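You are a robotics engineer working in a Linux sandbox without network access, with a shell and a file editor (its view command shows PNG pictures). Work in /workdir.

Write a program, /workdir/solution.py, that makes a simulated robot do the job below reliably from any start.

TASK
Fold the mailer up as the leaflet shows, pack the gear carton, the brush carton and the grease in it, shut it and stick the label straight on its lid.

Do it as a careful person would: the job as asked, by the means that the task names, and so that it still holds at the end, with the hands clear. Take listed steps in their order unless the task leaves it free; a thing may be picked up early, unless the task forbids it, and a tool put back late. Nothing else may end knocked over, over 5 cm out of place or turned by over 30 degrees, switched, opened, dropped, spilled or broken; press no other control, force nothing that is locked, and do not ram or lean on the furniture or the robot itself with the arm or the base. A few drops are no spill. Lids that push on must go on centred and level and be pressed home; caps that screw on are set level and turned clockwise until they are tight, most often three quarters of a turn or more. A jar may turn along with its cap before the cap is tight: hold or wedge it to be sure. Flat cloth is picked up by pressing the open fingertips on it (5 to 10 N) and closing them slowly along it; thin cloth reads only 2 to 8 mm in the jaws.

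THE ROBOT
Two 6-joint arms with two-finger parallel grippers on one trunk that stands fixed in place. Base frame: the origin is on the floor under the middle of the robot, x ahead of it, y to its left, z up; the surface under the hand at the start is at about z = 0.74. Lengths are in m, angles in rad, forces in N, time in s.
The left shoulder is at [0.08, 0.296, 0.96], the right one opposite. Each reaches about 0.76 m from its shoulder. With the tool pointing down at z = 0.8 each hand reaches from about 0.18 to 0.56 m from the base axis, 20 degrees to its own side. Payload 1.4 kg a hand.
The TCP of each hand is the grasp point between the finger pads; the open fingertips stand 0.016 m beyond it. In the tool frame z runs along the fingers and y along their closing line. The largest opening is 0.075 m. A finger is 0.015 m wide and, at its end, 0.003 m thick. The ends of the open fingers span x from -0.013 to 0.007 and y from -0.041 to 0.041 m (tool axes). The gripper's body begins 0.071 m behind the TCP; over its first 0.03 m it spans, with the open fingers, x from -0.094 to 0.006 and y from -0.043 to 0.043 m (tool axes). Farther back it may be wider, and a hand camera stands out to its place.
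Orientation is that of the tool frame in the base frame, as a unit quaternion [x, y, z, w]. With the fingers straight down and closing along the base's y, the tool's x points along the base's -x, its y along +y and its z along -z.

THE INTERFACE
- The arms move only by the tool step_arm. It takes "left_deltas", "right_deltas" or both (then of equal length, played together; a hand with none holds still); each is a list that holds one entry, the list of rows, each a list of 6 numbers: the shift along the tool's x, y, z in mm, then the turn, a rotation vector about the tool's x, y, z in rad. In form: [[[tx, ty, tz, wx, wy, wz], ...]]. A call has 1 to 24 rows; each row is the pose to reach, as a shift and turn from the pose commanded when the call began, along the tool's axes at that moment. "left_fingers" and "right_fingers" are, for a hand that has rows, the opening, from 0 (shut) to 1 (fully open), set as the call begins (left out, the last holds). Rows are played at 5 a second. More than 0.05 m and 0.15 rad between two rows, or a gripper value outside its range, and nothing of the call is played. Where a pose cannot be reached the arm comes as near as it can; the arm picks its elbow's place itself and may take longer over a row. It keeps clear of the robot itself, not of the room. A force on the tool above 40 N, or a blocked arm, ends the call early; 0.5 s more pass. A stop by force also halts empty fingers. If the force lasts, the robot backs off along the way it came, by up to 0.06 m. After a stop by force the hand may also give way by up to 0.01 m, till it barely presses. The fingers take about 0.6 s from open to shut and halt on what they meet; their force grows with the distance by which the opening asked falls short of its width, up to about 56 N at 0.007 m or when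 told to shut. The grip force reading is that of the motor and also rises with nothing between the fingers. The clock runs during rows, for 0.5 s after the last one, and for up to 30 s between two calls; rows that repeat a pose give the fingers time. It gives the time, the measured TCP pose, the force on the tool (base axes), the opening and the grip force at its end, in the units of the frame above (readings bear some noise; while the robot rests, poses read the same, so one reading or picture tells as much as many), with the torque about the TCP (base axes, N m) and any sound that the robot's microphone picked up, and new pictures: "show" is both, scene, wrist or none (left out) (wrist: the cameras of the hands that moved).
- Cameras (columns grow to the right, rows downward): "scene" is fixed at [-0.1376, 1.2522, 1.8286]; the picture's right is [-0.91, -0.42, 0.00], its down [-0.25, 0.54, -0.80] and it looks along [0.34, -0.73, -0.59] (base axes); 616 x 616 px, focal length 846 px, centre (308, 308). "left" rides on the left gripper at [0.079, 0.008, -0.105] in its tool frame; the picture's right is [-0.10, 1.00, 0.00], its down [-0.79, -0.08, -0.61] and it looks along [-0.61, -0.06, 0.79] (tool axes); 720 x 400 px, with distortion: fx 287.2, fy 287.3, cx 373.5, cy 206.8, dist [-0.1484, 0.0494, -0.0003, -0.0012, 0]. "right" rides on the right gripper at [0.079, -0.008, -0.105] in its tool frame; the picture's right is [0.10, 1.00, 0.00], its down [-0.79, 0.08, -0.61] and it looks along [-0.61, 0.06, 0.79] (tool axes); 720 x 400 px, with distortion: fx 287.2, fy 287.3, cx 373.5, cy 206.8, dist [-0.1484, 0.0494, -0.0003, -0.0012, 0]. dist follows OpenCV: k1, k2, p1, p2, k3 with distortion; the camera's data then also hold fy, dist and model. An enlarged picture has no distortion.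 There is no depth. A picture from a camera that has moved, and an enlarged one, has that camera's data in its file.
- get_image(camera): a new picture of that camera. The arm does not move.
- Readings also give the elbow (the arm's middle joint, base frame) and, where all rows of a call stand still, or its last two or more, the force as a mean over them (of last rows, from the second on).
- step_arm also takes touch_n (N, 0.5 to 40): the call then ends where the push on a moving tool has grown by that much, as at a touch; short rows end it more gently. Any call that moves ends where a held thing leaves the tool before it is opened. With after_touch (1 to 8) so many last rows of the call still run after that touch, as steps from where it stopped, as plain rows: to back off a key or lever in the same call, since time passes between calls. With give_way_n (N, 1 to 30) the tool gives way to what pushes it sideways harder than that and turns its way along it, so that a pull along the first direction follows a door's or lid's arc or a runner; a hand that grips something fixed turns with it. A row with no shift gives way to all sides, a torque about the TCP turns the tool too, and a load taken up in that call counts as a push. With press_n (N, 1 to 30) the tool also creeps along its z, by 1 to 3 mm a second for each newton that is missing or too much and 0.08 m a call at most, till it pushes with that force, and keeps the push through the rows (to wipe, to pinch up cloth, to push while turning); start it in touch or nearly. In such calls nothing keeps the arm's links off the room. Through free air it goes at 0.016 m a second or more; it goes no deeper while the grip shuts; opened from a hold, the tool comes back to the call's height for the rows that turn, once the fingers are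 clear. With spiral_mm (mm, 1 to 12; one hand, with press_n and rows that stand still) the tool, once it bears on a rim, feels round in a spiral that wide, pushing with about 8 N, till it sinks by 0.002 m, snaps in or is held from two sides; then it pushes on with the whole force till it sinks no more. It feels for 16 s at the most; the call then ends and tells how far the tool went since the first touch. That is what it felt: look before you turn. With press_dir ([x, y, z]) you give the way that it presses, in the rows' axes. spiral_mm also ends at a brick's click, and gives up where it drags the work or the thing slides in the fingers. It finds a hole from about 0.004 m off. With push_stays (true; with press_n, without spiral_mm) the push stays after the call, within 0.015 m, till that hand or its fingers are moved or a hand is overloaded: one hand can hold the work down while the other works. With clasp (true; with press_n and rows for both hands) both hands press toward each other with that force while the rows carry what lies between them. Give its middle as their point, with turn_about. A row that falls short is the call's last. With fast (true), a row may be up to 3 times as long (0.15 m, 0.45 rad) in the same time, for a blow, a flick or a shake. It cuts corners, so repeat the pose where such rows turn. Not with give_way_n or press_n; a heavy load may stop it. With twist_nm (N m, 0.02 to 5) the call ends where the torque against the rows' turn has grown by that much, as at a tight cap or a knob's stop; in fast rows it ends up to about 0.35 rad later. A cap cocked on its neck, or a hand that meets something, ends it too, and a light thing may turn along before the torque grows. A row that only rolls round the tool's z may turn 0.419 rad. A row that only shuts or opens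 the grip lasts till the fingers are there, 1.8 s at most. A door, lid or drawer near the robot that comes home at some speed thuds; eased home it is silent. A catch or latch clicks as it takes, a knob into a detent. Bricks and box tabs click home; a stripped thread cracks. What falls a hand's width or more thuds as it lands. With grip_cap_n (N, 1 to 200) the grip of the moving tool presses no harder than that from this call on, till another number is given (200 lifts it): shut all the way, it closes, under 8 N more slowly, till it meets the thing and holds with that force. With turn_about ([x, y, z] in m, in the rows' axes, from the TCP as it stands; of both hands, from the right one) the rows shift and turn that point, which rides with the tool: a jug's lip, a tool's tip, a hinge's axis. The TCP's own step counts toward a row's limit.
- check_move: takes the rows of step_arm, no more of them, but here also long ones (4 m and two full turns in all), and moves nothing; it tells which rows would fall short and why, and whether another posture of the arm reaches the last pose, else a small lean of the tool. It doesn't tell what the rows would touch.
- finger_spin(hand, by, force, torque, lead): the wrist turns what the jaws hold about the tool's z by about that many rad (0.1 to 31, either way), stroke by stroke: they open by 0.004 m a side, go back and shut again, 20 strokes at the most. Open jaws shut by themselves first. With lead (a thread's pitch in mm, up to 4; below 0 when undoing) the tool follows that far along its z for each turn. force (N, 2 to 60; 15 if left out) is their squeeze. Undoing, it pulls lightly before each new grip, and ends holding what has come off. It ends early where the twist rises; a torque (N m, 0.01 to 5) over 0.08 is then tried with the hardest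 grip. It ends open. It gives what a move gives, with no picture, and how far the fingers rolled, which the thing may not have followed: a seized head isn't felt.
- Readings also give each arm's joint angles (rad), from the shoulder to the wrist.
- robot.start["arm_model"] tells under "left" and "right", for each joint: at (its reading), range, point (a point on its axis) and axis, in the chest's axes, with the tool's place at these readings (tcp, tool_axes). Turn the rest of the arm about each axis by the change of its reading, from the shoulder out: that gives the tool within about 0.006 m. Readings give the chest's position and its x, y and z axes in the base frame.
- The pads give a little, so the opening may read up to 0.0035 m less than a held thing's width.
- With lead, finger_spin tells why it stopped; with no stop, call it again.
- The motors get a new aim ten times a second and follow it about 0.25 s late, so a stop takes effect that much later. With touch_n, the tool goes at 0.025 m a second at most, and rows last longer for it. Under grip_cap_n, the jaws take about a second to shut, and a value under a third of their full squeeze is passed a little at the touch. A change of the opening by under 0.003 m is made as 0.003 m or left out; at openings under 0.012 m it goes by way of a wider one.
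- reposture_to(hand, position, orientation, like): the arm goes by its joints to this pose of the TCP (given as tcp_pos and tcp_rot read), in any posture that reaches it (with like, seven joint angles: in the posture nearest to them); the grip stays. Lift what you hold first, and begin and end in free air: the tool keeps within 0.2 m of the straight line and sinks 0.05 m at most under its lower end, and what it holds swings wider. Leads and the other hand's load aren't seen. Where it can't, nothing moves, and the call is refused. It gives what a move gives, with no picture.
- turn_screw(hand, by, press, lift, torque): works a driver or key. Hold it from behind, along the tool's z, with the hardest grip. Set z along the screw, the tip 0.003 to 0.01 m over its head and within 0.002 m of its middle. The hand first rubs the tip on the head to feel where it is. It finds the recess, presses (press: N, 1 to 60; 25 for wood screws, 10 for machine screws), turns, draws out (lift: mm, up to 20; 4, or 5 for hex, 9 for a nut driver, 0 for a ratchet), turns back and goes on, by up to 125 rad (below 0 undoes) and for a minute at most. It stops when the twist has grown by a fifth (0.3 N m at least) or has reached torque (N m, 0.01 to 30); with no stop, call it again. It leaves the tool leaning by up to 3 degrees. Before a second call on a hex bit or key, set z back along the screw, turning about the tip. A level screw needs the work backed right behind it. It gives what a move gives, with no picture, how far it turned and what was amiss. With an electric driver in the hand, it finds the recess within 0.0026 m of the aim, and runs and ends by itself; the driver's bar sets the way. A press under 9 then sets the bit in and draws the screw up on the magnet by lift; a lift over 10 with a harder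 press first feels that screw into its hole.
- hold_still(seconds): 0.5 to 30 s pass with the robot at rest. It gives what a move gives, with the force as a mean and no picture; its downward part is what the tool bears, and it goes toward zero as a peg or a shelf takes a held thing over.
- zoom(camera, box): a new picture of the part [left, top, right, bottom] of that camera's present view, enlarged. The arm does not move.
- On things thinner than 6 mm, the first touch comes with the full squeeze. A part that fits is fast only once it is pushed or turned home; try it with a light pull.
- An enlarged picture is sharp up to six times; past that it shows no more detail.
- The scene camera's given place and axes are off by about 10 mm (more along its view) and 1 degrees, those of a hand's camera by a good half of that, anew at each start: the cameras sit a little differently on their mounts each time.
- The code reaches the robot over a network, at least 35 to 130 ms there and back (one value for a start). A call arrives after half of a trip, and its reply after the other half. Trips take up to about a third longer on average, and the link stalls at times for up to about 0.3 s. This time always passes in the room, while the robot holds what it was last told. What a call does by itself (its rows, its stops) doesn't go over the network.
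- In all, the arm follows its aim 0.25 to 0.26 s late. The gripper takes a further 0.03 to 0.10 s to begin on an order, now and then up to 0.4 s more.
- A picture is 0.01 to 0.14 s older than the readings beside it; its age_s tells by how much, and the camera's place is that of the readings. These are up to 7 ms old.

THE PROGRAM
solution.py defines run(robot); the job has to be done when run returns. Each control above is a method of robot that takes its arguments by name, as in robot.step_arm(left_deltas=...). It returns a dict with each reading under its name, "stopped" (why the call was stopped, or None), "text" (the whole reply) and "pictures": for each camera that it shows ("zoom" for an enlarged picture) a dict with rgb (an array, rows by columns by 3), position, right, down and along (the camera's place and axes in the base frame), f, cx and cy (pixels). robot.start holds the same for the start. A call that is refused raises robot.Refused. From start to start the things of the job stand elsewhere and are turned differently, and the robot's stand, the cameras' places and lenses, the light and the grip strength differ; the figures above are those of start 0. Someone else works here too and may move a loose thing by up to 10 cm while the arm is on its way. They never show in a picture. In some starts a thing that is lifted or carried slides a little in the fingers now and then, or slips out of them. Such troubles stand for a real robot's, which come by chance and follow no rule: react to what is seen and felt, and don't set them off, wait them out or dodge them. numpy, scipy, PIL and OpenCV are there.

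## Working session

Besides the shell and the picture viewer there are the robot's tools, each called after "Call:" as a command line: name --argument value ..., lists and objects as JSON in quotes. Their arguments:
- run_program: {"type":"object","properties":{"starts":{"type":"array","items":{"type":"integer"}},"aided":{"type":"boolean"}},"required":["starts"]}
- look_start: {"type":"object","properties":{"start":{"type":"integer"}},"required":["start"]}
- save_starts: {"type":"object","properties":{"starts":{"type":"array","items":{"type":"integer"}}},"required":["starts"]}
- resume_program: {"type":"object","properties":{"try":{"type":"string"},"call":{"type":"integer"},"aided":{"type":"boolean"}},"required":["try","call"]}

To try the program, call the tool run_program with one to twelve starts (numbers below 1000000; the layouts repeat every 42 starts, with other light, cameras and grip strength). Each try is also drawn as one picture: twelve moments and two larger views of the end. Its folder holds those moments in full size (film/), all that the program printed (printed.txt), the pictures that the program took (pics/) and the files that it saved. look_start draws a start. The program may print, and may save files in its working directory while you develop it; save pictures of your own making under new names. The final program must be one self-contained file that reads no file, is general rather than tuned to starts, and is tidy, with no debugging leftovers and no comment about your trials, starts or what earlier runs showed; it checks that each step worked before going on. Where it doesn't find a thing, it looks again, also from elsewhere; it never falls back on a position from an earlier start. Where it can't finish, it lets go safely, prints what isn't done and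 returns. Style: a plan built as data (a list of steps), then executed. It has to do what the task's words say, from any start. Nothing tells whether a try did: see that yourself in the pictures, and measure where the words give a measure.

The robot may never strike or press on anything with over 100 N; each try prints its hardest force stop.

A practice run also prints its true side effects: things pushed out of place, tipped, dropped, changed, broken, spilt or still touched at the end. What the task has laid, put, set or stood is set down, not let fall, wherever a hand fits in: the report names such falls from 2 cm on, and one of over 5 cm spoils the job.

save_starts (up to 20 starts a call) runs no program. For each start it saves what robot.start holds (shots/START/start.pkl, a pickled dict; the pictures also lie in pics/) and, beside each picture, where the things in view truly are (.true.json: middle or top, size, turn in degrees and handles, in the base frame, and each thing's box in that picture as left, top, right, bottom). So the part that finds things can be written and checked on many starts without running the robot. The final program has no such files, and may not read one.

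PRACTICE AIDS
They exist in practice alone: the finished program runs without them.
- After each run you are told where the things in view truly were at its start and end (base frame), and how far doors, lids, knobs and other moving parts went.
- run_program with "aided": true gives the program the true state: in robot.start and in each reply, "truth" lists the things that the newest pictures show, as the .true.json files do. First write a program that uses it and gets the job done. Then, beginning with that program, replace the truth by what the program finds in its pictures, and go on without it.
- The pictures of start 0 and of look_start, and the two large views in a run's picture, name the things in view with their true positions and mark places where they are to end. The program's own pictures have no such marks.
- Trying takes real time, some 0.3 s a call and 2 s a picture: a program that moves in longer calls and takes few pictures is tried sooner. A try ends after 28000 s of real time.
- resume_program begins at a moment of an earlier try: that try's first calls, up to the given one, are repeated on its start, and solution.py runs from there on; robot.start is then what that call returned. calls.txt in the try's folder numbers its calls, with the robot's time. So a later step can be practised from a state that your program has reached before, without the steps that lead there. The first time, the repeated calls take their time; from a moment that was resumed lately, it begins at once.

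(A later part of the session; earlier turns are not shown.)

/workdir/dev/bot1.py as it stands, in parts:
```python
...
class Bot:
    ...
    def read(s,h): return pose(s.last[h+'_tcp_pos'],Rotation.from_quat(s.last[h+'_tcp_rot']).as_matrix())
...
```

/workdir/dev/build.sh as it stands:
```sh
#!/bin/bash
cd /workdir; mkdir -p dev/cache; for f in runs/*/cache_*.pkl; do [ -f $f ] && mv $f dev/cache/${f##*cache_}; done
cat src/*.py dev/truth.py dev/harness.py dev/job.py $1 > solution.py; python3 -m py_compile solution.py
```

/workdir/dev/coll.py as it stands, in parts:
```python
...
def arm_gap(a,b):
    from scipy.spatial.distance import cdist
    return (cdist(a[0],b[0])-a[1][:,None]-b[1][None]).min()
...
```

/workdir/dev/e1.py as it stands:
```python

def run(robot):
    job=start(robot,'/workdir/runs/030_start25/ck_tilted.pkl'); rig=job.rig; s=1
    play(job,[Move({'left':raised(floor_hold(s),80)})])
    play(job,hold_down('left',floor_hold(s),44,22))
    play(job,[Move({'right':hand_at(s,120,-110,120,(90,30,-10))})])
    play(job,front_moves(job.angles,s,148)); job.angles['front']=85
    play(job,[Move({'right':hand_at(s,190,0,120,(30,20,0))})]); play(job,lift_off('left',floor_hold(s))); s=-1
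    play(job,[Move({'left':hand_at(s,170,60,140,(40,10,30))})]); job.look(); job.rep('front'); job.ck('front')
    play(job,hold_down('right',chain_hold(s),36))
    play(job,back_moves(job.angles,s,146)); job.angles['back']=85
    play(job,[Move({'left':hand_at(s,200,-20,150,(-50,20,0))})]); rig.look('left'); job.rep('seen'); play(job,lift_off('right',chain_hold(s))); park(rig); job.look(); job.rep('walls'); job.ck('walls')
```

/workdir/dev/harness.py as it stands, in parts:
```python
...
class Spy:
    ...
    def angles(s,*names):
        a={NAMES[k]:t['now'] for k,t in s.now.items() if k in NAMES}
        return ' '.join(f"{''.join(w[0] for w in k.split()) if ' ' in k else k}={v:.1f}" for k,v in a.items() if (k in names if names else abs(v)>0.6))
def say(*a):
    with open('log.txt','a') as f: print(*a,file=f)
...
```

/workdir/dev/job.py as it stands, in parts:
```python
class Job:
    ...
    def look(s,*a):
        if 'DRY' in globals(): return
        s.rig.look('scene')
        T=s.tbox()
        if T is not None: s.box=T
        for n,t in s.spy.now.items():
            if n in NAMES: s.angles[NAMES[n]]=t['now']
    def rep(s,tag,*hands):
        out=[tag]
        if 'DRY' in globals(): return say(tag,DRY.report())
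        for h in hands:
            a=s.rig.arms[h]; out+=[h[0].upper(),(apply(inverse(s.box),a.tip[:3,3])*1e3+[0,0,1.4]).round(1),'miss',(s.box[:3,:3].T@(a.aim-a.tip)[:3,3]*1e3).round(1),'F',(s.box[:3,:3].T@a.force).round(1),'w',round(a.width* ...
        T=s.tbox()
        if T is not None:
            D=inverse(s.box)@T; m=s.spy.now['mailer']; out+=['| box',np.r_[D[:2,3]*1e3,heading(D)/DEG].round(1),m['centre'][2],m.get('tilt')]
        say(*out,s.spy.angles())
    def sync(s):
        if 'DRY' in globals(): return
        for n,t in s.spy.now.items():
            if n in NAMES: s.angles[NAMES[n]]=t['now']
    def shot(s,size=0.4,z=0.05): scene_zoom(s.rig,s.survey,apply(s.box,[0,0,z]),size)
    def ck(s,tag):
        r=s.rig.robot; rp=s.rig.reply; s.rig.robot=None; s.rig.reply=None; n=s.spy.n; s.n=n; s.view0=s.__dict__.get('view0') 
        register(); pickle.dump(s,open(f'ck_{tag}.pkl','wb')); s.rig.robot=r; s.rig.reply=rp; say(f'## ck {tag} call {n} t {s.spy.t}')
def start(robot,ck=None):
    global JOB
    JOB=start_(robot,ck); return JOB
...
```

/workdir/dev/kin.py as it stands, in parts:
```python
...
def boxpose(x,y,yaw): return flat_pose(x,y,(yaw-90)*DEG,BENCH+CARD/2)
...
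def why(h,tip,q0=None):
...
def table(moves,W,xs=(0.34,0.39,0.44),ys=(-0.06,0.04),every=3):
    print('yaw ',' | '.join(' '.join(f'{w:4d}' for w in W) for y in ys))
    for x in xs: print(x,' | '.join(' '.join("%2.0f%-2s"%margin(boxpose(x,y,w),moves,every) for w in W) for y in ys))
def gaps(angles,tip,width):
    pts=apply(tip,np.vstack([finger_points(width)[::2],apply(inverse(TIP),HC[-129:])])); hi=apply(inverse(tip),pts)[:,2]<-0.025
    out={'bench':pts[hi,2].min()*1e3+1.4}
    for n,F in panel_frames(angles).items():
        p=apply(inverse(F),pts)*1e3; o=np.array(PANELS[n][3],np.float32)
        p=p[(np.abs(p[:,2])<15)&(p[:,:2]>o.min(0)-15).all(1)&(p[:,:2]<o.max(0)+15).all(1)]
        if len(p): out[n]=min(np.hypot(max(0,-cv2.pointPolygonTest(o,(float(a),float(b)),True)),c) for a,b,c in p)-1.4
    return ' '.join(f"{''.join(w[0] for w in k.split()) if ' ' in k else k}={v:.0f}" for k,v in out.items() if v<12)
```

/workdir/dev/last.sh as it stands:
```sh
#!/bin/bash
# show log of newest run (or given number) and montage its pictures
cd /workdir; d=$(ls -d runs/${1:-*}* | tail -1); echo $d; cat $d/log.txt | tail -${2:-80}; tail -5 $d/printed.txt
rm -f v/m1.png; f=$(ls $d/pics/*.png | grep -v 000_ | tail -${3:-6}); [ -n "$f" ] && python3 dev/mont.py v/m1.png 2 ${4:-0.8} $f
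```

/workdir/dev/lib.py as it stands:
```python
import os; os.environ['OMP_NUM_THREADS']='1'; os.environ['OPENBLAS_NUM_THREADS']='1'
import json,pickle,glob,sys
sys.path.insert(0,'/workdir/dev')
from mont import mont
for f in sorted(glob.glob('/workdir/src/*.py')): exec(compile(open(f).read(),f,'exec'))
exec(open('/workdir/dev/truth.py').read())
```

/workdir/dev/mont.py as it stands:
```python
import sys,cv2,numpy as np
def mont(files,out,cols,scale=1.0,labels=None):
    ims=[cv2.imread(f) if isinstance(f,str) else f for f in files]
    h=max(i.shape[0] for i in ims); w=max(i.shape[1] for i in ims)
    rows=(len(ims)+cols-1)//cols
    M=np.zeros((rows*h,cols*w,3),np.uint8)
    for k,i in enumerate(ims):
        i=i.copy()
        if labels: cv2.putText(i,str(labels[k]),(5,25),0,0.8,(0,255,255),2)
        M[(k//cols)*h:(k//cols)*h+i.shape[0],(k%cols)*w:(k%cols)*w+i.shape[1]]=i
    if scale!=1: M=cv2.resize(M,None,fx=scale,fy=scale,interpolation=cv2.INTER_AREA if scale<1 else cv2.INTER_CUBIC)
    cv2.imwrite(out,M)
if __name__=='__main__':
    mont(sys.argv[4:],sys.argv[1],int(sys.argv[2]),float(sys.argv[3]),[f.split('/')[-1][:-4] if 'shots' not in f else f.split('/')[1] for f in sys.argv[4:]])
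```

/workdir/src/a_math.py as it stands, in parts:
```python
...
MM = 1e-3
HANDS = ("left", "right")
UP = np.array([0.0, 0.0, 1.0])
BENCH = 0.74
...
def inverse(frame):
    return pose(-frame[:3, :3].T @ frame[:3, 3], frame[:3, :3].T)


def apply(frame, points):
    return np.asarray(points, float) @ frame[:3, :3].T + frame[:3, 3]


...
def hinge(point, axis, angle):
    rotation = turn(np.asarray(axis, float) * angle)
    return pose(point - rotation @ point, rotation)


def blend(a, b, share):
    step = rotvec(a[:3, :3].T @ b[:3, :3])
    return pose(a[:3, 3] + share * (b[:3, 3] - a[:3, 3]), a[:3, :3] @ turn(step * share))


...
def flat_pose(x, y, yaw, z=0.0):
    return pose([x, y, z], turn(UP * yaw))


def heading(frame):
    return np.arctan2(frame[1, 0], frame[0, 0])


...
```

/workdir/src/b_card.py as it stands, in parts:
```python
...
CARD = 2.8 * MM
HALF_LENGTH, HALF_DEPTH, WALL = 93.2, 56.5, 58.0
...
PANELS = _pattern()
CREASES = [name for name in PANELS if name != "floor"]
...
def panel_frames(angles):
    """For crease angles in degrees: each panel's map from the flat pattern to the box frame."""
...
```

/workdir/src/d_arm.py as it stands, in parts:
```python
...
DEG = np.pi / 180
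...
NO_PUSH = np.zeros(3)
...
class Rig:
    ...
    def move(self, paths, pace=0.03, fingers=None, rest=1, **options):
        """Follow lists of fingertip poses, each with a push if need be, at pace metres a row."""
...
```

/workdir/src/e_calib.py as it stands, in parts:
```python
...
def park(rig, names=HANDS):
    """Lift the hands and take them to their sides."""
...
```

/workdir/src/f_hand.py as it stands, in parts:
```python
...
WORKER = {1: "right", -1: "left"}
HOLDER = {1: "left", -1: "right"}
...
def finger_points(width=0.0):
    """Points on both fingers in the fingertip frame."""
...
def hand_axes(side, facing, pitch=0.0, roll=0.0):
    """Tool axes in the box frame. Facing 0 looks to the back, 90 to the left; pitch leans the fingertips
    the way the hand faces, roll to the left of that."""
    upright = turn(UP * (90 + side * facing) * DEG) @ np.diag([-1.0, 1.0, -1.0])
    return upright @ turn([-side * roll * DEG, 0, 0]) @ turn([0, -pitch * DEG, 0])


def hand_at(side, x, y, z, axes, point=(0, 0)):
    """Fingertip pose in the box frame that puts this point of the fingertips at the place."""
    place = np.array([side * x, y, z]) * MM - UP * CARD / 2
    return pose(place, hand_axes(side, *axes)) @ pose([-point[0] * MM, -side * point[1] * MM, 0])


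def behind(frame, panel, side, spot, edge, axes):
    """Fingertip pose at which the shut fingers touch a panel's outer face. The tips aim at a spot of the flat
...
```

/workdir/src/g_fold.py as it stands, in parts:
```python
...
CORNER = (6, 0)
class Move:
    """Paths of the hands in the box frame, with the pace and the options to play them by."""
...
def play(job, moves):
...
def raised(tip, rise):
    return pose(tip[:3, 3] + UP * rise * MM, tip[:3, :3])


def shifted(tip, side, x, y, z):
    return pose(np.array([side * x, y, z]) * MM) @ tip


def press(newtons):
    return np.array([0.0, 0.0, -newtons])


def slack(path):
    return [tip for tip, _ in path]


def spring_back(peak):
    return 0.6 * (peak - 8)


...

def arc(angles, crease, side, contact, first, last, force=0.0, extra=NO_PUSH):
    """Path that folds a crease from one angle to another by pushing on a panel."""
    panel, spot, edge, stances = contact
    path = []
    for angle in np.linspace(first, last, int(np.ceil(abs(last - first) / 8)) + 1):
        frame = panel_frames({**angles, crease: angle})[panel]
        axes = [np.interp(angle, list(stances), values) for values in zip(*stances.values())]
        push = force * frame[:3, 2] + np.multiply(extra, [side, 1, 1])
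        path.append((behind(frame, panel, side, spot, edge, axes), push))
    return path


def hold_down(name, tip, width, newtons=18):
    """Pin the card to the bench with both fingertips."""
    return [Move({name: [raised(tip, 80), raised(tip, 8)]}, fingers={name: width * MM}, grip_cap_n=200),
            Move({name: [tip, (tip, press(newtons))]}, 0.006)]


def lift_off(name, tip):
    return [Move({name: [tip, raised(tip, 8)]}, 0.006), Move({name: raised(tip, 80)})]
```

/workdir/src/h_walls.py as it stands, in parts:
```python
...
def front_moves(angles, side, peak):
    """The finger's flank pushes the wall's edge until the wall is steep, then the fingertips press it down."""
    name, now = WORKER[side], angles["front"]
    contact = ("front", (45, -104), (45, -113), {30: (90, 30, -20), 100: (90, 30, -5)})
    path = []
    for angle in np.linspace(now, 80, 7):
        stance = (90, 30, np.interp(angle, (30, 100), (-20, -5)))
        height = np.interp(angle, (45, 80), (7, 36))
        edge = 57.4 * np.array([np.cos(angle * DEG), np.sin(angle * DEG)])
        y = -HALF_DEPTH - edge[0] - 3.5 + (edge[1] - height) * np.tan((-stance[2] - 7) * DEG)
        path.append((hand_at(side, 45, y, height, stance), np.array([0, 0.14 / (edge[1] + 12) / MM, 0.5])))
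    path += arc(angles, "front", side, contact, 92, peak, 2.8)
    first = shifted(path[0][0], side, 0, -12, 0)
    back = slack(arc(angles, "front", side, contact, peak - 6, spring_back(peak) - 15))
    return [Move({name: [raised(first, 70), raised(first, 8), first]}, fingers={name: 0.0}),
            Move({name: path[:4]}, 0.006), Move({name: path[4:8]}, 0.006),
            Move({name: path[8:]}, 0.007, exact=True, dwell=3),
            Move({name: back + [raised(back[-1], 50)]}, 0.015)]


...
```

Call:
resume_program --try "030_start25" --call 20 --aided true

```text
start 25: the program crashed; ended at 60 s after 6 calls; force stops 1, the hardest at 40 N; side effects: sp box is still touched; picture: runs/032_start25/film.png
truly, at the start (base frame, m): mailer middle [0.378, 0.029, 0.741], turned -98.0 degrees; gear carton middle [0.332, 0.429, 0.75], turned 99.0 degrees; mailer inside top [0.382, 0.028, 0.743], turned -98.0 degrees; brush carton middle [0.478, 0.304, 0.749], turned 145.0 degrees; grease middle [0.57, 0.261, 0.75], turned 3.0 degrees; label middle [0.486, -0.283, 0.815], turned -114.0 degrees; label feeder middle [0.525, -0.3, 0.777], turned -114.0 degrees; mailer right inner wall middle [0.351, -0.156, 0.741], turned to 0.0 degrees (shut 90.0, open 0.0); mailer right wall top middle [0.356, -0.124, 0.741], turned to 0.0 degrees (shut 90.0, open 0.0); mailer right outer wall middle [0.361, -0.092, 0.741], turned to -0.0 degrees (shut 90.0, open 0.0); mailer right front ear middle [0.278, -0.072, 0.741], turned to -0.0 degrees (shut 90.0, open 0.0); mailer right back ear middle [0.445, -0.097, 0.741], turned to 0.0 degrees (shut 90.0, open 0.0); mailer left inner wall middle [0.405, 0.214, 0.741], turned to 0.0 degrees (shut 90.0, open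 0.0); mailer right lid wing middle [0.532, -0.098, 0.741], turned to 0.0 degrees (shut 90.0, open 0.0)
truly, at the end (base frame, m): mailer middle [0.431, -0.005, 0.742], turned -68.0 degrees; gear carton middle [0.332, 0.429, 0.75], turned 99.0 degrees; mailer inside top [0.435, -0.003, 0.743], turned -68.0 degrees; brush carton middle [0.478, 0.304, 0.749], turned 145.0 degrees; grease middle [0.57, 0.261, 0.75], turned 3.0 degrees; label middle [0.486, -0.283, 0.815], turned -114.0 degrees; mailer back wall middle [0.508, 0.026, 0.754], turned to 25.9 degrees (shut 90.0, open 0.0); mailer front wall middle [0.355, -0.035, 0.755], turned to 27.7 degrees (shut 90.0, open 0.0); mailer right front ear middle [0.398, -0.141, 0.755], turned to 1.0 degrees (shut 90.0, open 0.0); mailer left outer wall middle [0.386, 0.109, 0.742], turned to 0.6 degrees (shut 90.0, open 0.0); mailer left back ear middle [0.464, 0.132, 0.754], turned to 0.1 degrees (shut 90.0, open 0.0); mailer left wall top middle [0.374, 0.139, 0.742], turned to -0.0 degrees (shut 90.0, open 0.0); mailer right outer wall middle [0.476, -0.119, 0.742], turned to 0.4 degrees (shut 90.0, open 0.0); mailer left front ear middle [0.313, 0.072, 0.754], turned to 0.2 degrees (shut 90.0, open 0.0); mailer lid middle [0.578, 0.053, 0.791], turned to 0.4 degrees (shut 90.0, open 0.0); mailer left lid wing middle [0.54, 0.15, 0.792], turned to 0.2 degrees (shut 90.0, open 0.0)
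truly, parts that move: mailer right inner wall turns from 90 (shut) to 0 (open) degrees: 0 at the start, 0 to 0 on the way, -0 at the end; mailer right wall top turns from 90 (shut) to 0 (open) degrees: 0 at the start, 0 to 0 on the way, -0 at the end; mailer right outer wall turns from 90 (shut) to 0 (open) degrees: -0 at the start, -0 to 0.4 on the way, 0.4 at the end; mailer right front ear turns from 90 (shut) to 0 (open) degrees: -0 at the start, -0 to 1 on the way, 1 at the end; mailer right back ear turns from 90 (shut) to 0 (open) degrees: 0 at the start, 0 to 0.3 on the way, 0.3 at the end; mailer left inner wall turns from 90 (shut) to 0 (open) degrees: 0 at the start, 0 to 0 on the way, -0 at the end; mailer right lid wing turns from 90 (shut) to 0 (open) degrees: 0 at the start, 0 to 0.3 on the way, 0.3 at the end; mailer back wall turns from 90 (shut) to 0 (open) degrees: 26 at the start, 25.9 to 26 on the way, 25.9 at the end
Traceback (most recent call last):
  File "solution.py", line 1093, in run
    play(job,front_moves(job.angles,s,148)); job.angles['front']=85
    ~~~~^^^^^^^^^^^^^^^^^^^^^^^^^^^^^^^^^^^
  File "solution.py", line 820, in play
    go(job, move.paths, move.pace, move.fingers, **move.options)
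    ~~^^^^^^^^^^^^^^^^^^^^^^^^^^^^^^^^^^^^^^^^^^^^^^^^^^^^^^^^^^
  File "solution.py", line 815, in go
    return job.rig.move({name: to_world(job, path) for name, path in paths.items()}, pace, fingers, **options)
           ~~~~~~~~~~~~^^^^^^^^^^^^^^^^^^^^^^^^^^^^^^^^^^^^^^^^^^^^^^^^^^^^^^^^^^^^^^^^^^^^^^^^^^^^^^^^^^^^^^^
  File "solution.py", line 618, in move
    raise Failed(reply["stopped"] or "a hand fell short of its path")
<run_path>.Failed: stopped in row 3 (left hand): the force on the tool passed its limit at 40 N (the readings are from after the stop); the commanded pose is now the measured one
```

```bash
cd /workdir && dev/last.sh "" 30 3 0.7
```

```text
runs/032_start25
. L [-26.1  28.7  85.6] miss [1.  0.2 0.9] F [ 0.1 -0.1  0.2] w 50.2 | box [0. 0. 0.] 0.742 0 back=26.0 front=30.0
. L [-25.1  28.2  14.9] miss [ 0.   0.8 -0.5] F [-0.   0.  -0.1] w 44.0 | box [0. 0. 0.] 0.742 0 back=26.0 front=30.0
. L [-28.1  25.7   2. ] miss [3.  3.3 4.4] F [ -1.1  -0.4 -20.6] w 44.0 | box [0. 0. 0.] 0.741 0 back=26.0 front=30.0
. R [ 120.2 -112.6  119.8] miss [-0.2  2.6  0.2] F [-0.1  0.1  0.1] w 75.1 | box [-0.1  0.1  0.1] 0.741 0 back=26.0 front=30.0 rfe=1.0
. R [  44.8 -117.7    6.9] miss [0.2 1.  0.1] F [-0.2  0.3 -0.5] w 0.0 | box [-0. -0.  0.] 0.741 0 back=26.0 front=30.0 rfe=1.0
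    return job.rig.move({name: to_world(job, path) for name, path in paths.items()}, pace, fingers, **options)
           ~~~~~~~~~~~~^^^^^^^^^^^^^^^^^^^^^^^^^^^^^^^^^^^^^^^^^^^^^^^^^^^^^^^^^^^^^^^^^^^^^^^^^^^^^^^^^^^^^^^
  File "solution.py", line 618, in move
    raise Failed(reply["stopped"] or "a hand fell short of its path")
<run_path>.Failed: stopped in row 3 (left hand): the force on the tool passed its limit at 40 N (the readings are from after the stop); the commanded pose is now the measured one
```

```bash
cd /workdir && python3 - <<'E'
import re
t=open('src/h_walls.py').read()
a=t.index('    contact = ("front"'); b=t.index('    first = shifted(path[0][0]')
t=t[:a]+'''    contact = ("front", (45, -104), (45, -113), {30: (90, 30, -22), 100: (90, 30, -5)})
    path = arc(angles, "front", side, contact, now, peak, 2.6, 3.0)
'''+t[b:]
t=t.replace('shifted(path[0][0], side, 0, -12, 0)','shifted(path[0][0], side, 0, -8, -2)')
t=t.replace('Move({name: path[:4]}, 0.006), Move({name: path[4:8]}, 0.006),','Move({name: [path[0][0]] + path[:2]}, 0.005), Move({name: path[2:4]}, 0.006), Move({name: path[4:8]}, 0.006),')
open('src/h_walls.py','w').write(t)
t=open('src/g_fold.py').read()
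t=t.replace('force=0.0, extra=NO_PUSH):','force=0.0, grip=0.0):').replace('''        push = force * frame[:3, 2] + np.multiply(extra, [side, 1, 1])
''','''        inward = np.cross(frame[:3, :3] @ np.r_[PANELS[crease][2], 0], frame[:3, 2])
        push = force * frame[:3, 2] + grip * max(np.cos(angle * DEG), 0) * inward
''').replace('by pushing on a panel."""','by pushing on a panel.\n    While the panel is low, a push toward the crease keeps its edge from sliding down the finger."""').replace('newtons=18','newtons=15')
open('src/g_fold.py','w').write(t)
t=open('dev/job.py').read()
t=t.replace("'w',round(a.width*1e3,1)]","'w',round(a.width*1e3,1)]\n        out+=['raw',[round(np.linalg.norm(s.rig.reply[h+'_force'])) for h in HANDS]]")
t=t.replace("'miss',(s.box[:3,:3].T@(a.aim-a.tip)[:3,3]*1e3).round(1)","'m',(s.box[:3,:3].T@(a.aim-a.tip)[:3,3]*1e3).round().astype(int)").replace("+[0,0,1.4]).round(1)","+[0,0,1.4]).round().astype(int)").replace("round(a.width*1e3,1)]\n        out","round(a.width*1e3)]\n        out")
t=t.replace("out+=['| box',np.r_[D[:2,3]*1e3,heading(D)/DEG].round(1),m['centre'][2],m.get('tilt')]","out+=['| box',np.r_[D[:2,3]*1e3,heading(D)/DEG].round().astype(int),round(m['centre'][2]*1e3-741),m.get('tilt')]")
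t=t.replace("say(*out,s.spy.angles())","say(re.sub(r'\\[ +','[',re.sub(' +',' ',' '.join(map(str,out)))),s.spy.angles())")
open('dev/job.py','w').write('import re\n'+t)
t=open('dev/harness.py').read().replace('abs(v)>0.6','abs(v)>1.5').replace('={v:.1f}','={v:.0f}')
open('dev/harness.py','w').write(t)
E
sed -i 's/44,22))/44))/' dev/e1.py; dev/build.sh dev/e1.py && python3 dev/dry.py 25 ck | tr '\n' ';'; python3 - <<'E'
exec(open('/workdir/dev/lib.py').read())
for m in front_moves({'front':30},1,148)[1:4]:
    for t,p in m.paths['right']: print((t[:3,3]*1e3).round(),p)
E
```

```text
. ;. L:floor=8 L:back=10;. L:floor=0 L:back=3;. joint r=19;. R:front=6;. R:front=-1;. R:front=-1;. R:front=9;. ;. ;. ;. L:floor=0 L:back=3;. ;. ;front ;## ck front call 35 t 32.0;. R:right inner=7;. R:right inner=-1;. ;. L:tuck=-1;. ;. ;. ;seen ;. R:right inner=-1;. ;walls joint r=16;## ck walls call 47 t 61.8;;dry ok: calls 24 pics 1 t 62;[  45. -105.   11.] [0. 0. 0.]
[  45. -105.   11.] [0.   3.55 0.95]
[  45. -102.   19.] [0.   3.47 0.6 ]
[ 45. -98.  26.] [0.   3.32 0.32]
[ 45. -93.  32.] [0.   3.15 0.11]
[ 45. -86.  38.] [ 0.    2.97 -0.02]
[ 45. -80.  42.] [ 0.    2.81 -0.07]
[ 45. -73.  45.] [ 0.    2.68 -0.07]
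[ 45. -66.  47.] [ 0.    2.61 -0.03]
```

Call:
resume_program --try "030_start25" --call 20 --aided true

```text
start 25: the program ran to its end; ended at 124 s after 34 calls; force stops 0; side effects: none; picture: runs/033_start25/film.png
truly, at the start (base frame, m): mailer middle [0.378, 0.029, 0.741], turned -98.0 degrees; gear carton middle [0.332, 0.429, 0.75], turned 99.0 degrees; mailer inside top [0.382, 0.028, 0.743], turned -98.0 degrees; brush carton middle [0.478, 0.304, 0.749], turned 145.0 degrees; grease middle [0.57, 0.261, 0.75], turned 3.0 degrees; label middle [0.486, -0.283, 0.815], turned -114.0 degrees; label feeder middle [0.525, -0.3, 0.777], turned -114.0 degrees; mailer right inner wall middle [0.351, -0.156, 0.741], turned to 0.0 degrees (shut 90.0, open 0.0); mailer right wall top middle [0.356, -0.124, 0.741], turned to 0.0 degrees (shut 90.0, open 0.0); mailer right outer wall middle [0.361, -0.092, 0.741], turned to -0.0 degrees (shut 90.0, open 0.0); mailer right front ear middle [0.278, -0.072, 0.741], turned to -0.0 degrees (shut 90.0, open 0.0); mailer right back ear middle [0.445, -0.097, 0.741], turned to 0.0 degrees (shut 90.0, open 0.0); mailer left inner wall middle [0.405, 0.214, 0.741], turned to 0.0 degrees (shut 90.0, open 0.0); mailer right lid wing middle [0.532, -0.098, 0.741], turned to 0.0 degrees (shut 90.0, open 0.0)
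truly, at the end (base frame, m): mailer middle [0.431, -0.005, 0.742], turned -68.0 degrees; gear carton middle [0.332, 0.429, 0.75], turned 99.0 degrees; mailer inside top [0.435, -0.003, 0.743], turned -68.0 degrees; brush carton middle [0.478, 0.304, 0.749], turned 145.0 degrees; grease middle [0.57, 0.261, 0.75], turned 3.0 degrees; label middle [0.486, -0.283, 0.815], turned -114.0 degrees; mailer left inner wall middle [0.362, 0.169, 0.742], turned to -0.0 degrees (shut 90.0, open 0.0); label feeder middle [0.525, -0.3, 0.777], turned -114.0 degrees; mailer left wall top middle [0.374, 0.139, 0.742], turned to -0.0 degrees (shut 90.0, open 0.0); mailer left lid wing middle [0.461, 0.118, 0.854], turned to 0.2 degrees (shut 90.0, open 0.0); mailer right front ear middle [0.416, -0.134, 0.769], turned to -4.2 degrees (shut 90.0, open 0.0); mailer left front ear middle [0.331, 0.079, 0.769], turned to -4.2 degrees (shut 90.0, open 0.0); mailer left back ear middle [0.446, 0.125, 0.769], turned to -1.1 degrees (shut 90.0, open 0.0); mailer left outer wall middle [0.386, 0.109, 0.742], turned to 0.0 degrees (shut 90.0, open 0.0); mailer right inner wall middle [0.5, -0.178, 0.742], turned to 0.4 degrees (shut 90.0, open 0.0); mailer right wall top middle [0.488, -0.149, 0.742], turned to -0.3 degrees (shut 90.0, open 0.0)
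truly, parts that move: mailer right inner wall turns from 90 (shut) to 0 (open) degrees: 0 at the start, 0 to 0.4 on the way, 0.4 at the end; mailer right wall top turns from 90 (shut) to 0 (open) degrees: 0 at the start, -0.3 to 0.1 on the way, -0.3 at the end; mailer right outer wall turns from 90 (shut) to 0 (open) degrees: -0 at the start, -0.1 to 2.5 on the way, -0.1 at the end; mailer right front ear turns from 90 (shut) to 0 (open) degrees: -0 at the start, -16.8 to 1 on the way, -4.2 at the end; mailer right back ear turns from 90 (shut) to 0 (open) degrees: 0 at the start, -6.7 to 0.3 on the way, -1.1 at the end; mailer left inner wall turns from 90 (shut) to 0 (open) degrees: 0 at the start, 0 to 0 on the way, -0 at the end; mailer right lid wing turns from 90 (shut) to 0 (open) degrees: 0 at the start, 0 to 0.3 on the way, 0.3 at the end; mailer back wall turns from 90 (shut) to 0 (open) degrees: 26 at the start, 26 to 26 on the way, 26 at the end
```

```bash
cd /workdir && dev/last.sh "" 30 3 0.7
```

```text
runs/033_start25
. L [-26 29 86] m [1 0 1] F [0.3 0.1 -0.1] w 50 raw [1, 1] | box [0 0 0] 1 0 back=26 front=30
. L [-25 29 15] m [-1 0 -1] F [-0.2 0. -0.1] w 44 raw [0, 1] | box [0 0 0] 1 0 back=26 front=30
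. L [-27 27 4] m [2 2 2] F [-0.9 -0.3 -13.9] w 44 raw [15, 2] | box [0 0 0] 0 0 back=26 front=30
. R [120 -112 120] m [0 2 -1] F [-0. 0.3 -0.4] w 75 raw [15, 1] | box [0 0 0] 0 0 back=26 front=30
. R [45 -113 10] m [0 0 0] F [-0.3 0.8 -1.1] w 0 raw [15, 1] | box [0 0 0] 0 0 back=26 front=30
. R [45 -96 25] m [0 -6 -5] F [0. 3. -0.5] w 0 raw [15, 4] | box [0 0 0] 0 0 front=46 back=26
. R [46 -90 32] m [-1 -2 1] F [0.8 2.1 1.9] w 0 raw [15, 4] | box [0 0 0] 1 0 front=55 back=26
. R [47 -74 44] m [-2 8 5] F [0.1 3.2 0.8] w 0 raw [16, 5] | box [0 0 0] 0 0 front=77 back=26
. R [46 -25 30] m [-1 14 -13] F [-1.7 4.1 -8.9] w 0 raw [15, 12] | box [0 0 0] 0 0 front=142 rfe=-17 back=26 lfe=-17
. R [46 -79 93] m [-1 -1 0] F [-0.1 -0.1 0.1] w 0 raw [15, 2] | box [0 0 0] 0 0 back=26 front=83 rfe=-4 lfe=-4
. R [191 0 122] m [-1 0 -2] F [-0.1 0.2 -0.7] w 0 raw [16, 2] | box [0 0 0] 0 0 back=26 front=83 lfe=-4 rfe=-4
. L [-26 28 14] m [0 1 0] F [0.2 0. -0.1] w 44 raw [2, 1] | box [0 0 0] 1 0 back=26 front=83 lfe=-4 rfe=-4
. L [-27 28 84] m [2 1 2] F [-0.6 -0.2 0.8] w 44 raw [1, 2] | box [0 0 0] 1 0 back=26 front=83 lfe=-4 rfe=-4
. L [-168 60 140] m [-2 0 0] F [-0.6 0. 0.3] w 44 raw [3, 2] | box [0 0 0] 1 0 rfe=-4
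front raw [3, 2] | box [0 0 0] 1 0 rfe=-4
## ck front call 39 t 87.1
. R [190 4 17] m [0 2 -4] F [-0. 0.2 -1.1] w 36 raw [1, 2] | box [0 0 0] 1 0 rfe=-4
. R [187 1 4] m [3 5 1] F [0.1 0. -14.9] w 36 raw [1, 17] | box [0 0 0] 1 0 rfe=-4
. L [-61 242 46] m [-1 -3 -3] F [0.4 0.2 -0.1] w 0 raw [2, 16] | box [0 0 1] 1 0 rfe=-4
. L [-58 46 184] m [3 -2 3] F [0.3 -1. 0.3] w 0 raw [4, 16] | box [0 0 1] 6 3 ro=2 rfe=-4 lid=8
. L [-50 -51 72] m [0 -2 -3] F [0.7 -1.1 -2.5] w 0 raw [2, 17] | box [0 0 0] 1 0 lid=15 front=83 rbe=-7 lfe=-4 rfe=-4
. L [-130 128 155] m [1 0 1] F [0. 0.1 -0.1] w 0 raw [1, 16] | box [0 0 1] 1 0 rfe=-4 lid=4
. L [-201 -21 150] m [1 1 0] F [0.2 -0. -0.1] w 0 raw [2, 17] | box [0 0 1] 1 0 rfe=-4 lfe=-4
seen raw [2, 17] | box [0 0 1] 1 0 lfe=-4
. R [188 6 10] m [2 0 2] F [0.1 0.2 0.1] w 36 raw [1, 1] | box [0 0 1] 1 0 lfe=-4
. R [189 7 85] m [1 -1 0] F [-0. 0.3 -0.5] w 36 raw [2, 9] | box [0 0 1] 1 0 lfe=-4
walls raw [1, 2] | box [0 0 0] 1 0 rfe=-4 lfe=-4
## ck walls call 54 t 124.3
```

```bash
cd /workdir && cat > src/i_sides.py <<'E'


def wall_grip(side):
    return hand_at(side, -52, -HALF_DEPTH, 37, (-90, 30, 0))


def take_wall_moves(angles, side):
    """Pinch the front wall near the holder's end of it, and stand the box firmly on the bench."""
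    name, grip = HOLDER[side], wall_grip(side)
    over = shifted(grip, side, 0, -50 * np.cos(angles["front"] * DEG), 0)
    return [Move({name: [raised(over, 80), raised(over, 30)]}, fingers={name: 0.032}, grip_cap_n=200),
            Move({name: over}, 0.01),
            Move({name: [blend(over, grip, 0.5), grip]}, 0.002, fingers={name: 0.0}, rest=4),
            Move({name: (grip, press(8))}, 0.005)]


def leave_wall_moves(side):
    name, grip = HOLDER[side], wall_grip(side)
    return [Move({name: grip}), Move({name: grip}, fingers={name: 0.028}, rest=2),
            Move({name: [raised(grip, 30), raised(grip, 80)]}, 0.02)]


def front_ear_moves(angles, side, peak):
    name, ear = WORKER[side], WORKER[side] + " front ear"
    contact = (ear, (127, -90), (127, -103), {0: (20, 20, 12), 90: (30, 22, 5), 150: (40, 15, -5)})
    path = arc(angles, ear, side, contact, angles[ear], peak, 1.1)
    back = slack(arc(angles, ear, side, contact, peak - 8, spring_back(peak) - 20))
    first = shifted(path[0][0], side, 0, -9, 0)
    return [Move({name: [raised(first, 60), first]}, fingers={name: 0.0}),
            Move({name: path}, 0.008, exact=True, dwell=2),
            Move({name: back + [raised(back[-1], 45)]}, 0.012)]


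def back_ear_moves(angles, side, peak):
    name, ear = WORKER[side], WORKER[side] + " back ear"
    contact = (ear, (127, 90), (127, 103), {0: (0, 10, 45), 90: (55, 30, 5), 160: (90, 15, -28)})
    path = arc(angles, ear, side, contact, angles[ear], peak, 1.1)
    back = slack(arc(angles, ear, side, contact, peak - 8, spring_back(peak) - 20))
    first = shifted(path[0][0], side, 0, 9, 0)
    away = shifted(first, side, 35, 0, 10)
    return [Move({name: [shifted(away, side, 15, -50, 50), shifted(away, side, 10, 0, 25), away, first]}, 0.02, fingers={name: 0.0}),
            Move({name: path}, 0.008, exact=True, dwell=2),
            Move({name: back + [shifted(back[-1], side, 15, -15, 45)]}, 0.012)]
E
cat > dev/t10.py <<'E'
exec(open('/workdir/dev/kin.py').read())
s=1; ang={n:0 for n in CREASES}; ang.update(front=90,back=84)
W=range(-30,40,10)
T=take_wall_moves(ang,s)
for f,ear in ((front_ear_moves,'right front ear'),(back_ear_moves,'right back ear')):
    M=f(ang,s,145); table(T+M,W,xs=(0.36,0.40,0.44),ys=(-0.04,0.08),every=3)
    p=M[1].paths['right']; A=np.linspace(0,145,len(p))
    for k in range(0,len(p),3): print(round(A[k]),np.round(p[k][0][:3,3]*1e3),gaps({**ang,ear:A[k]},p[k][0],0))
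    for t,_ in M[0].paths['right']: print('  in',gaps(ang,t,0))
    print('  out',gaps({**ang,ear:82},M[2].paths['right'][-1][0],0)); ang[ear]=82
E
time python3 dev/t10.py
```

```text
yaw   -30  -20  -10    0   10   20   30 |  -30  -20  -10    0   10   20   30
0.36 -1rp -1rp -1rp -1rp -1rp  2aa -0lp | -1rp -1rp -1rp -1rp -1rp  2aa -0lp
0.4 -1rp -1rp -1rp -1rp  2aa  2aa  2aa | -1rp -1rp -1rp -1rp  2aa  2aa  2aa
0.44 -1rp -1rp -0rp  2aa  2aa  2aa  2aa | -1rp -1rp -0rp  2aa  2aa  2aa  2aa
0 [127. -70.  33.] rfe=0
23 [129. -53.  33.] rfe=-0
46 [123. -37.  33.] rfe=-1
69 [112. -25.  34.] rfe=-1
92 [ 96. -19.  34.] rfe=-0
114 [ 80. -20.  34.] rfe=-0
137 [ 69. -24.  33.] rfe=-0
  in 
  in rfe=8
  out 
yaw   -30  -20  -10    0   10   20   30 |  -30  -20  -10    0   10   20   30
0.36 -1aa -1aa -1aa -1aa -1aa -1aa -1aa | -9rp -1aa -1aa -1aa -1aa -1aa -9rx
0.4 -1aa -1aa -1aa -1aa -1aa -1aa -9rx | -1aa -1aa -1aa -1aa -1aa -1aa -9rx
0.44 -1aa -1aa -1aa -1aa -1aa -9rx -9rx | -1aa -1aa -1aa -1aa -1aa -9rx -9rx
0 [127.  72.  32.] rbe=0
23 [127.  54.  34.] rbe=-0 rw=9
46 [120.  38.  36.] rbe=-0 rw=-1
69 [108.  28.  37.] lid=-1 tuck=10 rbe=-0 rw=-1
92 [98. 23. 37.] lid=1 tuck=10 rbe=-0 rw=0
114 [83. 23. 37.] lid=1 tuck=6 rbe=0
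137 [68. 29. 37.] rbe=2
  in 
  in 
  in 
  in rbe=9
  out 
real	0m4.507s
user	0m4.334s
sys	0m0.068s
```

```bash
cd /workdir && cat >> dev/kin.py <<'E'
from scipy import ndimage
DM={}
for n_,(*_,o_) in PANELS.items():
    o_=np.array(o_); lo_=o_.min(0)-40; im_=np.ones((o_.max(0)+40-lo_).astype(int)[::-1]+1,np.uint8); cv2.fillPoly(im_,[np.round((o_-lo_)*16).astype(np.int32)],0,shift=4); DM[n_]=(lo_,ndimage.distance_transform_edt(im_))
def _dense(x,y,z,step=7):
    g=np.stack(np.meshgrid(*[np.linspace(a,b,max(2,int(abs(b-a)/step)+1)) for a,b in(x,y,z)]),-1).reshape(-1,3); lo,hi=g.min(0),g.max(0)
    return g[((g==lo)|(g==hi)).sum(1)>=1]*MM
BODY=np.vstack([_dense((-95,8),(-45,45),(-87,-117),10),_dense((64,98),(-22,22),(-104,-138),9),_dense((0,62),(-8,8),(-125,-140),9),_dense((-78,-10),(-32,32),(-125,-230),16)])
_FP={}
def hand_pts(width):
    if width not in _FP: _FP[width]=np.vstack([finger_points(width),BODY])
    return _FP[width]
def pgaps(frames,tip,width,skip=(),above=0):
    P=hand_pts(width); P=P[P[:,2]<=-above*MM]; pts=apply(tip,P); out={}
    for n,F in frames.items():
        if n in skip: continue
        p=apply(inverse(F),pts)*1e3; lo,D=DM[n]; ij=np.round(p[:,:2]-lo).astype(int); ok=(ij>=0).all(1)&(ij<D.shape[::-1]).all(1)&(np.abs(p[:,2])<40)
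        if ok.any(): out[n]=np.hypot(D[ij[ok,1],ij[ok,0]],p[ok,2]).min()-1.4
    out['bench']=pts[P[:,2]<-0.025,2].min()*1e3+1.4
    return out
def short(k): return ''.join(w[0] for w in k.split()) if ' ' in k else k
def gaps(angles,tip,width,lim=12): return ' '.join(f"{short(k)}={v:.0f}" for k,v in pgaps(panel_frames(angles),tip,width).items() if v<lim)
def best_stances(hand,keys,boxes,other=None,grid=None,smooth=0.12,cap=40,width=0.0,gain=3):
    """keys: list of (label, angles, tipfunc(axes)->tip, contact panels)"""
    grid=grid or [(f,p,r) for f in range(-120,121,30) for p in (-15,0,15,30,45) for r in range(-45,61,15)]
    oc=[why(other[0],B@other[1])[2] for B in boxes] if other else None
    S=[];Wy=[]
    for lab,ang,fn,skip in keys:
        fr=panel_frames(ang); row=[];wy=[]
        for ax in grid:
            tip=fn(ax)
            if tip is None: row.append(-99); wy.append('-'); continue
            g=pgaps(fr,tip,width,skip); k=min(g,key=g.get); m=(g[k]*gain,short(k))
            if m[0]>10:
                for i,B in enumerate(boxes):
                    w,q,c=why(hand,B@tip); m=min(m,w)
                    if m[0]<10: break
                    if oc: m=min(m,(arm_gap(c,oc[i])*1e3,'aa'))
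            row.append(min(m[0],cap)); wy.append(m[1])
        S.append(np.array(row)); Wy.append(wy)
    R=np.array([hand_axes(1,*a) for a in grid]); D=np.degrees(np.arccos(np.clip((np.einsum('aij,bij->ab',R,R)-1)/2,-1,1)))
    cost=[(cap-s)**2/cap for s in S]; acc=cost[0]; back=[]
    for c in cost[1:]:
        t=acc[:,None]+smooth*D**2/40; back.append(t.argmin(0)); acc=t.min(0)+c
    i=acc.argmin(); seq=[i]
    for b in back[::-1]: i=b[i]; seq.append(i)
    for (lab,*_),i,s,wy in zip(keys,seq[::-1],S,Wy): print(lab,grid[i],f'{s[i]:.0f}{wy[i]} (best {s.max():.0f}, n {int((s>=min(cap,30)).sum())})')
E
cat > dev/t10.py <<'E'
exec(open('/workdir/dev/kin.py').read())
s=1; ang={n:0 for n in CREASES}; ang.update(front=86,back=86,lid=2)
H=('left',hand_at(s,-128,0,3,(-90,25,0),CORNER))
def keys(ear,spot,edge,A):
    out=[]
    for a in A:
        an={**ang,ear:a}; F=panel_frames(an)[ear]
        def fn(ax,F=F):
            tip=behind(F,ear,1,spot,edge,ax); n=F[:3,2]
            if tip[:3,2]@n<-0.35: return None
            p=apply(inverse(F),tip[:3,3])*1e3
            return tip if abs(p[1])<abs(spot[1])+3 else None
        out.append((a,an,fn,(ear,)))
    return out
for boxes in ([boxpose(0.42,0,-10),boxpose(0.42,0,10)],):
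    best_stances('right',keys('right front ear',(127,-90),(127,-103),(0,35,70,110,145)),boxes,H)
    ang['right front ear']=85
    best_stances('right',keys('right back ear',(127,90),(127,103),(0,25,50,80,110,145)),boxes,H)
E
time python3 dev/t10.py
```

```text
0 (-60, -15, 15) 40p (best 40, n 39)
35 (-60, -15, 15) 40p (best 40, n 59)
70 (-60, -15, 15) 40front (best 40, n 55)
110 (-60, -15, 15) 40rw (best 40, n 38)
145 (-60, -15, 15) 40front (best 40, n 28)
0 (-60, -15, 30) 35rw (best 40, n 13)
25 (-60, -15, 30) 39rw (best 40, n 17)
50 (-60, -15, 30) 40rw (best 40, n 30)
80 (-60, -15, 30) 40rw (best 40, n 37)
110 (-60, 0, 30) 40rw (best 40, n 21)
145 (-60, 0, 45) 37rfe (best 40, n 12)
real	0m14.477s
user	0m14.391s
sys	0m0.056s
```

```bash
cd /workdir && python3 - <<'E'
t=open('src/i_sides.py').read()
t=t[:t.index('def front_ear_moves')]+'''def side_hold(side):
    return hand_at(side, -128, 0, 3, (-90, 25, 0), CORNER)


def ear_moves(angles, side, end, peak):
    """Push an ear round from its outer face, far enough for it to spring back to square."""
    name, ear = WORKER[side], f"{WORKER[side]} {end} ear"
    sign = 1 if end == "back" else -1
    stances = {0: (-50, -15, 30), 80: (-50, -12, 30), 145: (-55, 0, 42)} if end == "back" else {0: (-45, -10, 15)}
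    contact = (ear, (127, 90 * sign), (127, 103 * sign), stances)
    path = arc(angles, ear, side, contact, angles[ear], peak, 1.1)
    back = slack(arc(angles, ear, side, contact, peak - 8, spring_back(peak) - 25))
    first = shifted(path[0][0], side, 0, 9 * sign, 0)
    if end == "back":
        way_in = [shifted(first, side, 60, -25, 70), shifted(first, side, 45, 0, 25), shifted(first, side, 25, 0, 3)]
    else:
        way_in = [raised(first, 70)]
    return [Move({name: way_in + [first]}, 0.02, fingers={name: 0.0}),
            Move({name: path}, 0.008, exact=True, dwell=2),
            Move({name: back + [shifted(back[-1], side, 20, -15 * sign, 45)]}, 0.012)]
'''
open('src/i_sides.py','w').write(t)
E
cat > dev/t10.py <<'E'
exec(open('/workdir/dev/kin.py').read())
s=1; ang={n:0 for n in CREASES}; ang.update(front=86,back=86,lid=2)
W=range(-30,40,10)
T=hold_down('left',side_hold(s),52)
for end in ('back','front'):
    ear=f'right {end} ear'
    M=ear_moves(ang,s,end,145); table(T+M,W,xs=(0.36,0.40,0.44),ys=(-0.04,0.08),every=3)
    p=M[1].paths['right']; A=np.linspace(0,145,len(p))
    print([(round(A[k]),gaps({**ang,ear:A[k]},p[k][0],0)) for k in range(0,len(p),3)])
    print('in',[gaps(ang,t,0) for t,_ in M[0].paths['right']],'out',gaps({**ang,ear:82},M[2].paths['right'][-1][0],0)); ang[ear]=82
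print(gaps({**ang,'left front ear':90,'left back ear':90},side_hold(1),0.052))
E
time python3 dev/t10.py
```

```text
yaw   -30  -20  -10    0   10   20   30 |  -30  -20  -10    0   10   20   30
0.36 -5rp 12rp 31rp 38rp 48rp 46lp 10lp | -9r6  4r6 31rp 38rp 48rp 46lp 10lp
0.4 27r6 49rp 66rp 70rp 82aa 74r4 -9rx | -9r6 19r6 60r6 71rp 82aa 82aa -9rx
0.44 31l4 66rp 69rp 82aa 82aa -9rx -9rx | -9r6 32r6 70r6 82aa 82aa -9rx -9rx
[(0, 'rbe=-0'), (23, 'rbe=-0 rw=10'), (46, 'rbe=-0'), (69, 'rbe=-0'), (92, 'rbe=-0'), (114, 'rbe=0 rw=12'), (137, 'rbe=-0 rw=10')]
in ['', '', '', 'rbe=8'] out 
yaw   -30  -20  -10    0   10   20   30 |  -30  -20  -10    0   10   20   30
0.36 -0rp  0rp  5rp  9rp 13rp 27rp 10lp | -9r6  0rp  5rp  9rp 13rp 27rp 10lp
0.4  0rp 10rp 14rp 22rp 40rp 65rp 47lp | -9r6 10rp 14rp 22rp 40rp 65rp 47lp
0.44 29rp 34rp 43rp 58rp 79rp 94r4 47r4 | -7r6 34rp 43rp 58rp 79rp 90r4 -9rx
[(0, 'rfe=-0'), (23, 'rfe=-1'), (46, 'rfe=-0'), (69, 'rfe=-0'), (92, 'rfe=-0 rw=10'), (114, 'rfe=0 rw=3'), (137, 'rfe=-0 rw=2')]
in ['', 'rfe=7'] out 
lid=11 lfe=8 lbe=8 lo=0 lw=10
real	0m2.850s
user	0m2.796s
sys	0m0.052s
```

```bash
cd /workdir && sed -i 's/else {0: (-45, -10, 15)}/else {0: (-48, -10, 15), 90: (-55, 0, 15)}/' src/i_sides.py && cat >> dev/job.py <<'E'
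def boxpose(x,y,yaw): return flat_pose(x,y,(yaw-90)*DEG,BENCH+CARD/2)
def carry(job,A,W,rise=6):
    job.rig.move({A:[raised(job.box@job.grip,rise),raised(W@job.grip,rise),W@job.grip]},0.012); job.box=W; job.rep('moved',A)
def peek(job,*cams):
    for c in cams: job.rig.look(c); job.sync(); job.rep('seen '+c)
E
cat > dev/e1.py <<'E'

def ready(job,s): play(job,[Move({WORKER[s]:hand_at(s,210,-30,140,(0,10,15))})])
def run(robot):
    job=start(robot,'/workdir/runs/033_start25/ck_walls.pkl'); rig=job.rig; s=-1
    job.angles.update(front=83,back=78,lid=4)
    ready(job,-s)
    play(job,take_wall_moves(job.angles,s)); job.grip=wall_grip(s); carry(job,HOLDER[s],boxpose(0.43,0.02,0),1); play(job,leave_wall_moves(s))
    ready(job,-s); job.look(); job.rep('posed')
    for s in (-1,1):
        play(job,hold_down(HOLDER[s],side_hold(s),52)); ready(job,s)
        for end in ('back','front'):
            play(job,ear_moves(job.angles,s,end,146)); job.angles[f'{WORKER[s]} {end} ear']=84
        ready(job,s); play(job,lift_off(HOLDER[s],side_hold(s))); ready(job,-s)
    park(rig); job.look(); job.rep('ears'); job.shot(0.35); job.ck('ears')
E
dev/build.sh dev/e1.py && python3 dev/dry.py 25 ck | tr '\n' ';'
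```

```text
. joint r=18;. joint r=23;. ;. R:front=-1;. R:front=-0;moved R:front=-1;. R:front=-0;. R:front=6;. R:front=6;. ;posed ;. R:right outer=8;. R:right outer=0;. ;. L:left back ear=8;. L:left back ear=-1;. ;. L:left front ear=7;. L:left front ear=-1;. ;. ;. R:right outer=0;. ;. ;. L:left front ear=8 L:left back ear=8 L:left outer=8;. L:left front ear=7 L:left back ear=5 L:left outer=0;. ;. R:right back ear=8;. R:right back ear=-1;. ;. R:right front ear=6;. R:right front ear=-1;. ;. ;. L:left front ear=7 L:left back ear=5 L:left outer=0;. ;. ;ears joint r=16;## ck ears call 96 t 108.5;;dry ok: calls 37 pics 1 t 108;
```

```bash
cd /workdir && cat >> src/i_sides.py <<'E'


def raise_side_moves(angles, side):
    """The holder rocks the box up so that a finger gets under the side flap's end and swings it upright."""
    worker, holder, grip = WORKER[side], HOLDER[side], wall_grip(side)
    reach = HALF_LENGTH if angles[holder + " outer"] > 45 else 214
    rocked = hinge(np.array([-side * reach * MM, 0, -CARD / 2]), [0, -side, 0], np.arcsin(38 / (213 + reach)))
    contact = (worker + " inner", (200, 0), (212, 0), {15: (0, 35, 32), 55: (0, 35, 28), 90: (0, 35, 8)})
    path = arc(angles, worker + " outer", side, contact, 18, 91, 0.8, 0.8)
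    under = shifted(path[0][0], side, 5, 0, 0)
    away = shifted(under, side, 22, 0, 0)
    return [Move({worker: [raised(away, 90), raised(away, 40)]}, fingers={worker: 0.0}),
            Move({holder: [grip, rocked @ grip]}, 0.005),
            Move({worker: [away, under]}, 0.01),
            Move({holder: [grip, (grip, press(8))], worker: path[0]}, 0.004),
            Move({worker: path}, 0.014)]


def roll_side_moves(angles, side):
    """One finger rolls the inner wall over and down, the other comes down behind the outer wall; then they shut."""
    name = WORKER[side]

    def at(roll, width):
        top = min(roll, 95) if roll < 150 else 90
        frame = panel_frames({name + " outer": 91, name + " top": top, name + " inner": roll - top})[name + " inner"]
        x, _, z = apply(frame, np.array([side * 194, 0, -1.4]) * MM) / MM + [0, 0, 1.4]
        pad = side * x + np.interp(roll, (60, 110), (2.5, 0))
        tip = hand_at(side, pad, 0, z, (0, 30, np.interp(roll, (0, 60), (8, 0))), (3, width / 2))
        return tip, 2.2 * frame[:3, 2] * (roll < 125 or UP)

    moves = [Move({name: shifted(at(0, 50)[0], side, 8, 0, 3)}, fingers={name: 0.05}),
             Move({name: [at(roll, 50) for roll in range(0, 51, 10)]}, 0.007),
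             Move({name: [at(roll, 50) for roll in range(60, 101, 10)]}, 0.007)]
    for roll, width in ((118, 42), (138, 33), (158, 23)):
        moves.append(Move({name: at(roll, width)}, 0.005, fingers={name: width * MM}))
    shut = at(180, 10)[0]
    return moves + [Move({name: shut}, 0.004, fingers={name: 0.0}, grip_cap_n=20, rest=8),
                    Move({name: (shut, press(6))}, rest=2),
                    Move({name: shut}, fingers={name: 0.03}, grip_cap_n=200, rest=2),
                    Move({name: [raised(shut, 45), raised(shut, 90)]}, 0.02)]
E
python3 - <<'E'
t=open('/workdir/dev/e1.py').read()
t+='''    s=-1
    play(job,take_wall_moves(job.angles,s)); ready(job,s); job.ck('taken')
    play(job,raise_side_moves(job.angles,s)); job.angles['left outer']=91; job.shot(0.35)
    play(job,roll_side_moves(job.angles,s)); peek(job,'left'); job.shot(0.35)
'''
open('/workdir/dev/e1.py','w').write(t)
E
dev/build.sh dev/e1.py && python3 dev/dry.py 25 ck | tail -27 | tr '\n' ';'
```

```text
. ;ears joint r=16;## ck ears call 96 t 108.5;. joint r=19;. ;. R:front=-1;. R:front=-0;. ;## ck taken call 101 t 119.6;. ;. R:front=-0;. ;. R:front=-0;. ;. L:left inner=1;. L:left inner=-1;. L:left front ear=9 L:left top=7 L:left inner=7 L:left outer=7;. L:left front ear=2 L:left back ear=5 L:left outer=1 L:left top=2 L:left inner=2;. L:left front ear=-0 L:left back ear=3 L:left outer=-1 L:left top=-1 L:left inner=-1;. L:left front ear=-1 L:left back ear=1 L:left outer=-1 L:left top=-1 L:left inner=-1;. L:left front ear=-1 L:left back ear=0 L:left outer=-1 L:left top=-1 L:left inner=-1;. L:left front ear=-1 L:left back ear=0 L:left outer=-1 L:left top=0 L:left inner=-1;. L:left front ear=8 L:left back ear=8 L:left inner=0;. L:left front ear=8 L:left back ear=10 L:left inner=0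;seen left ;;dry ok: calls 57 pics 4 t 149;
```

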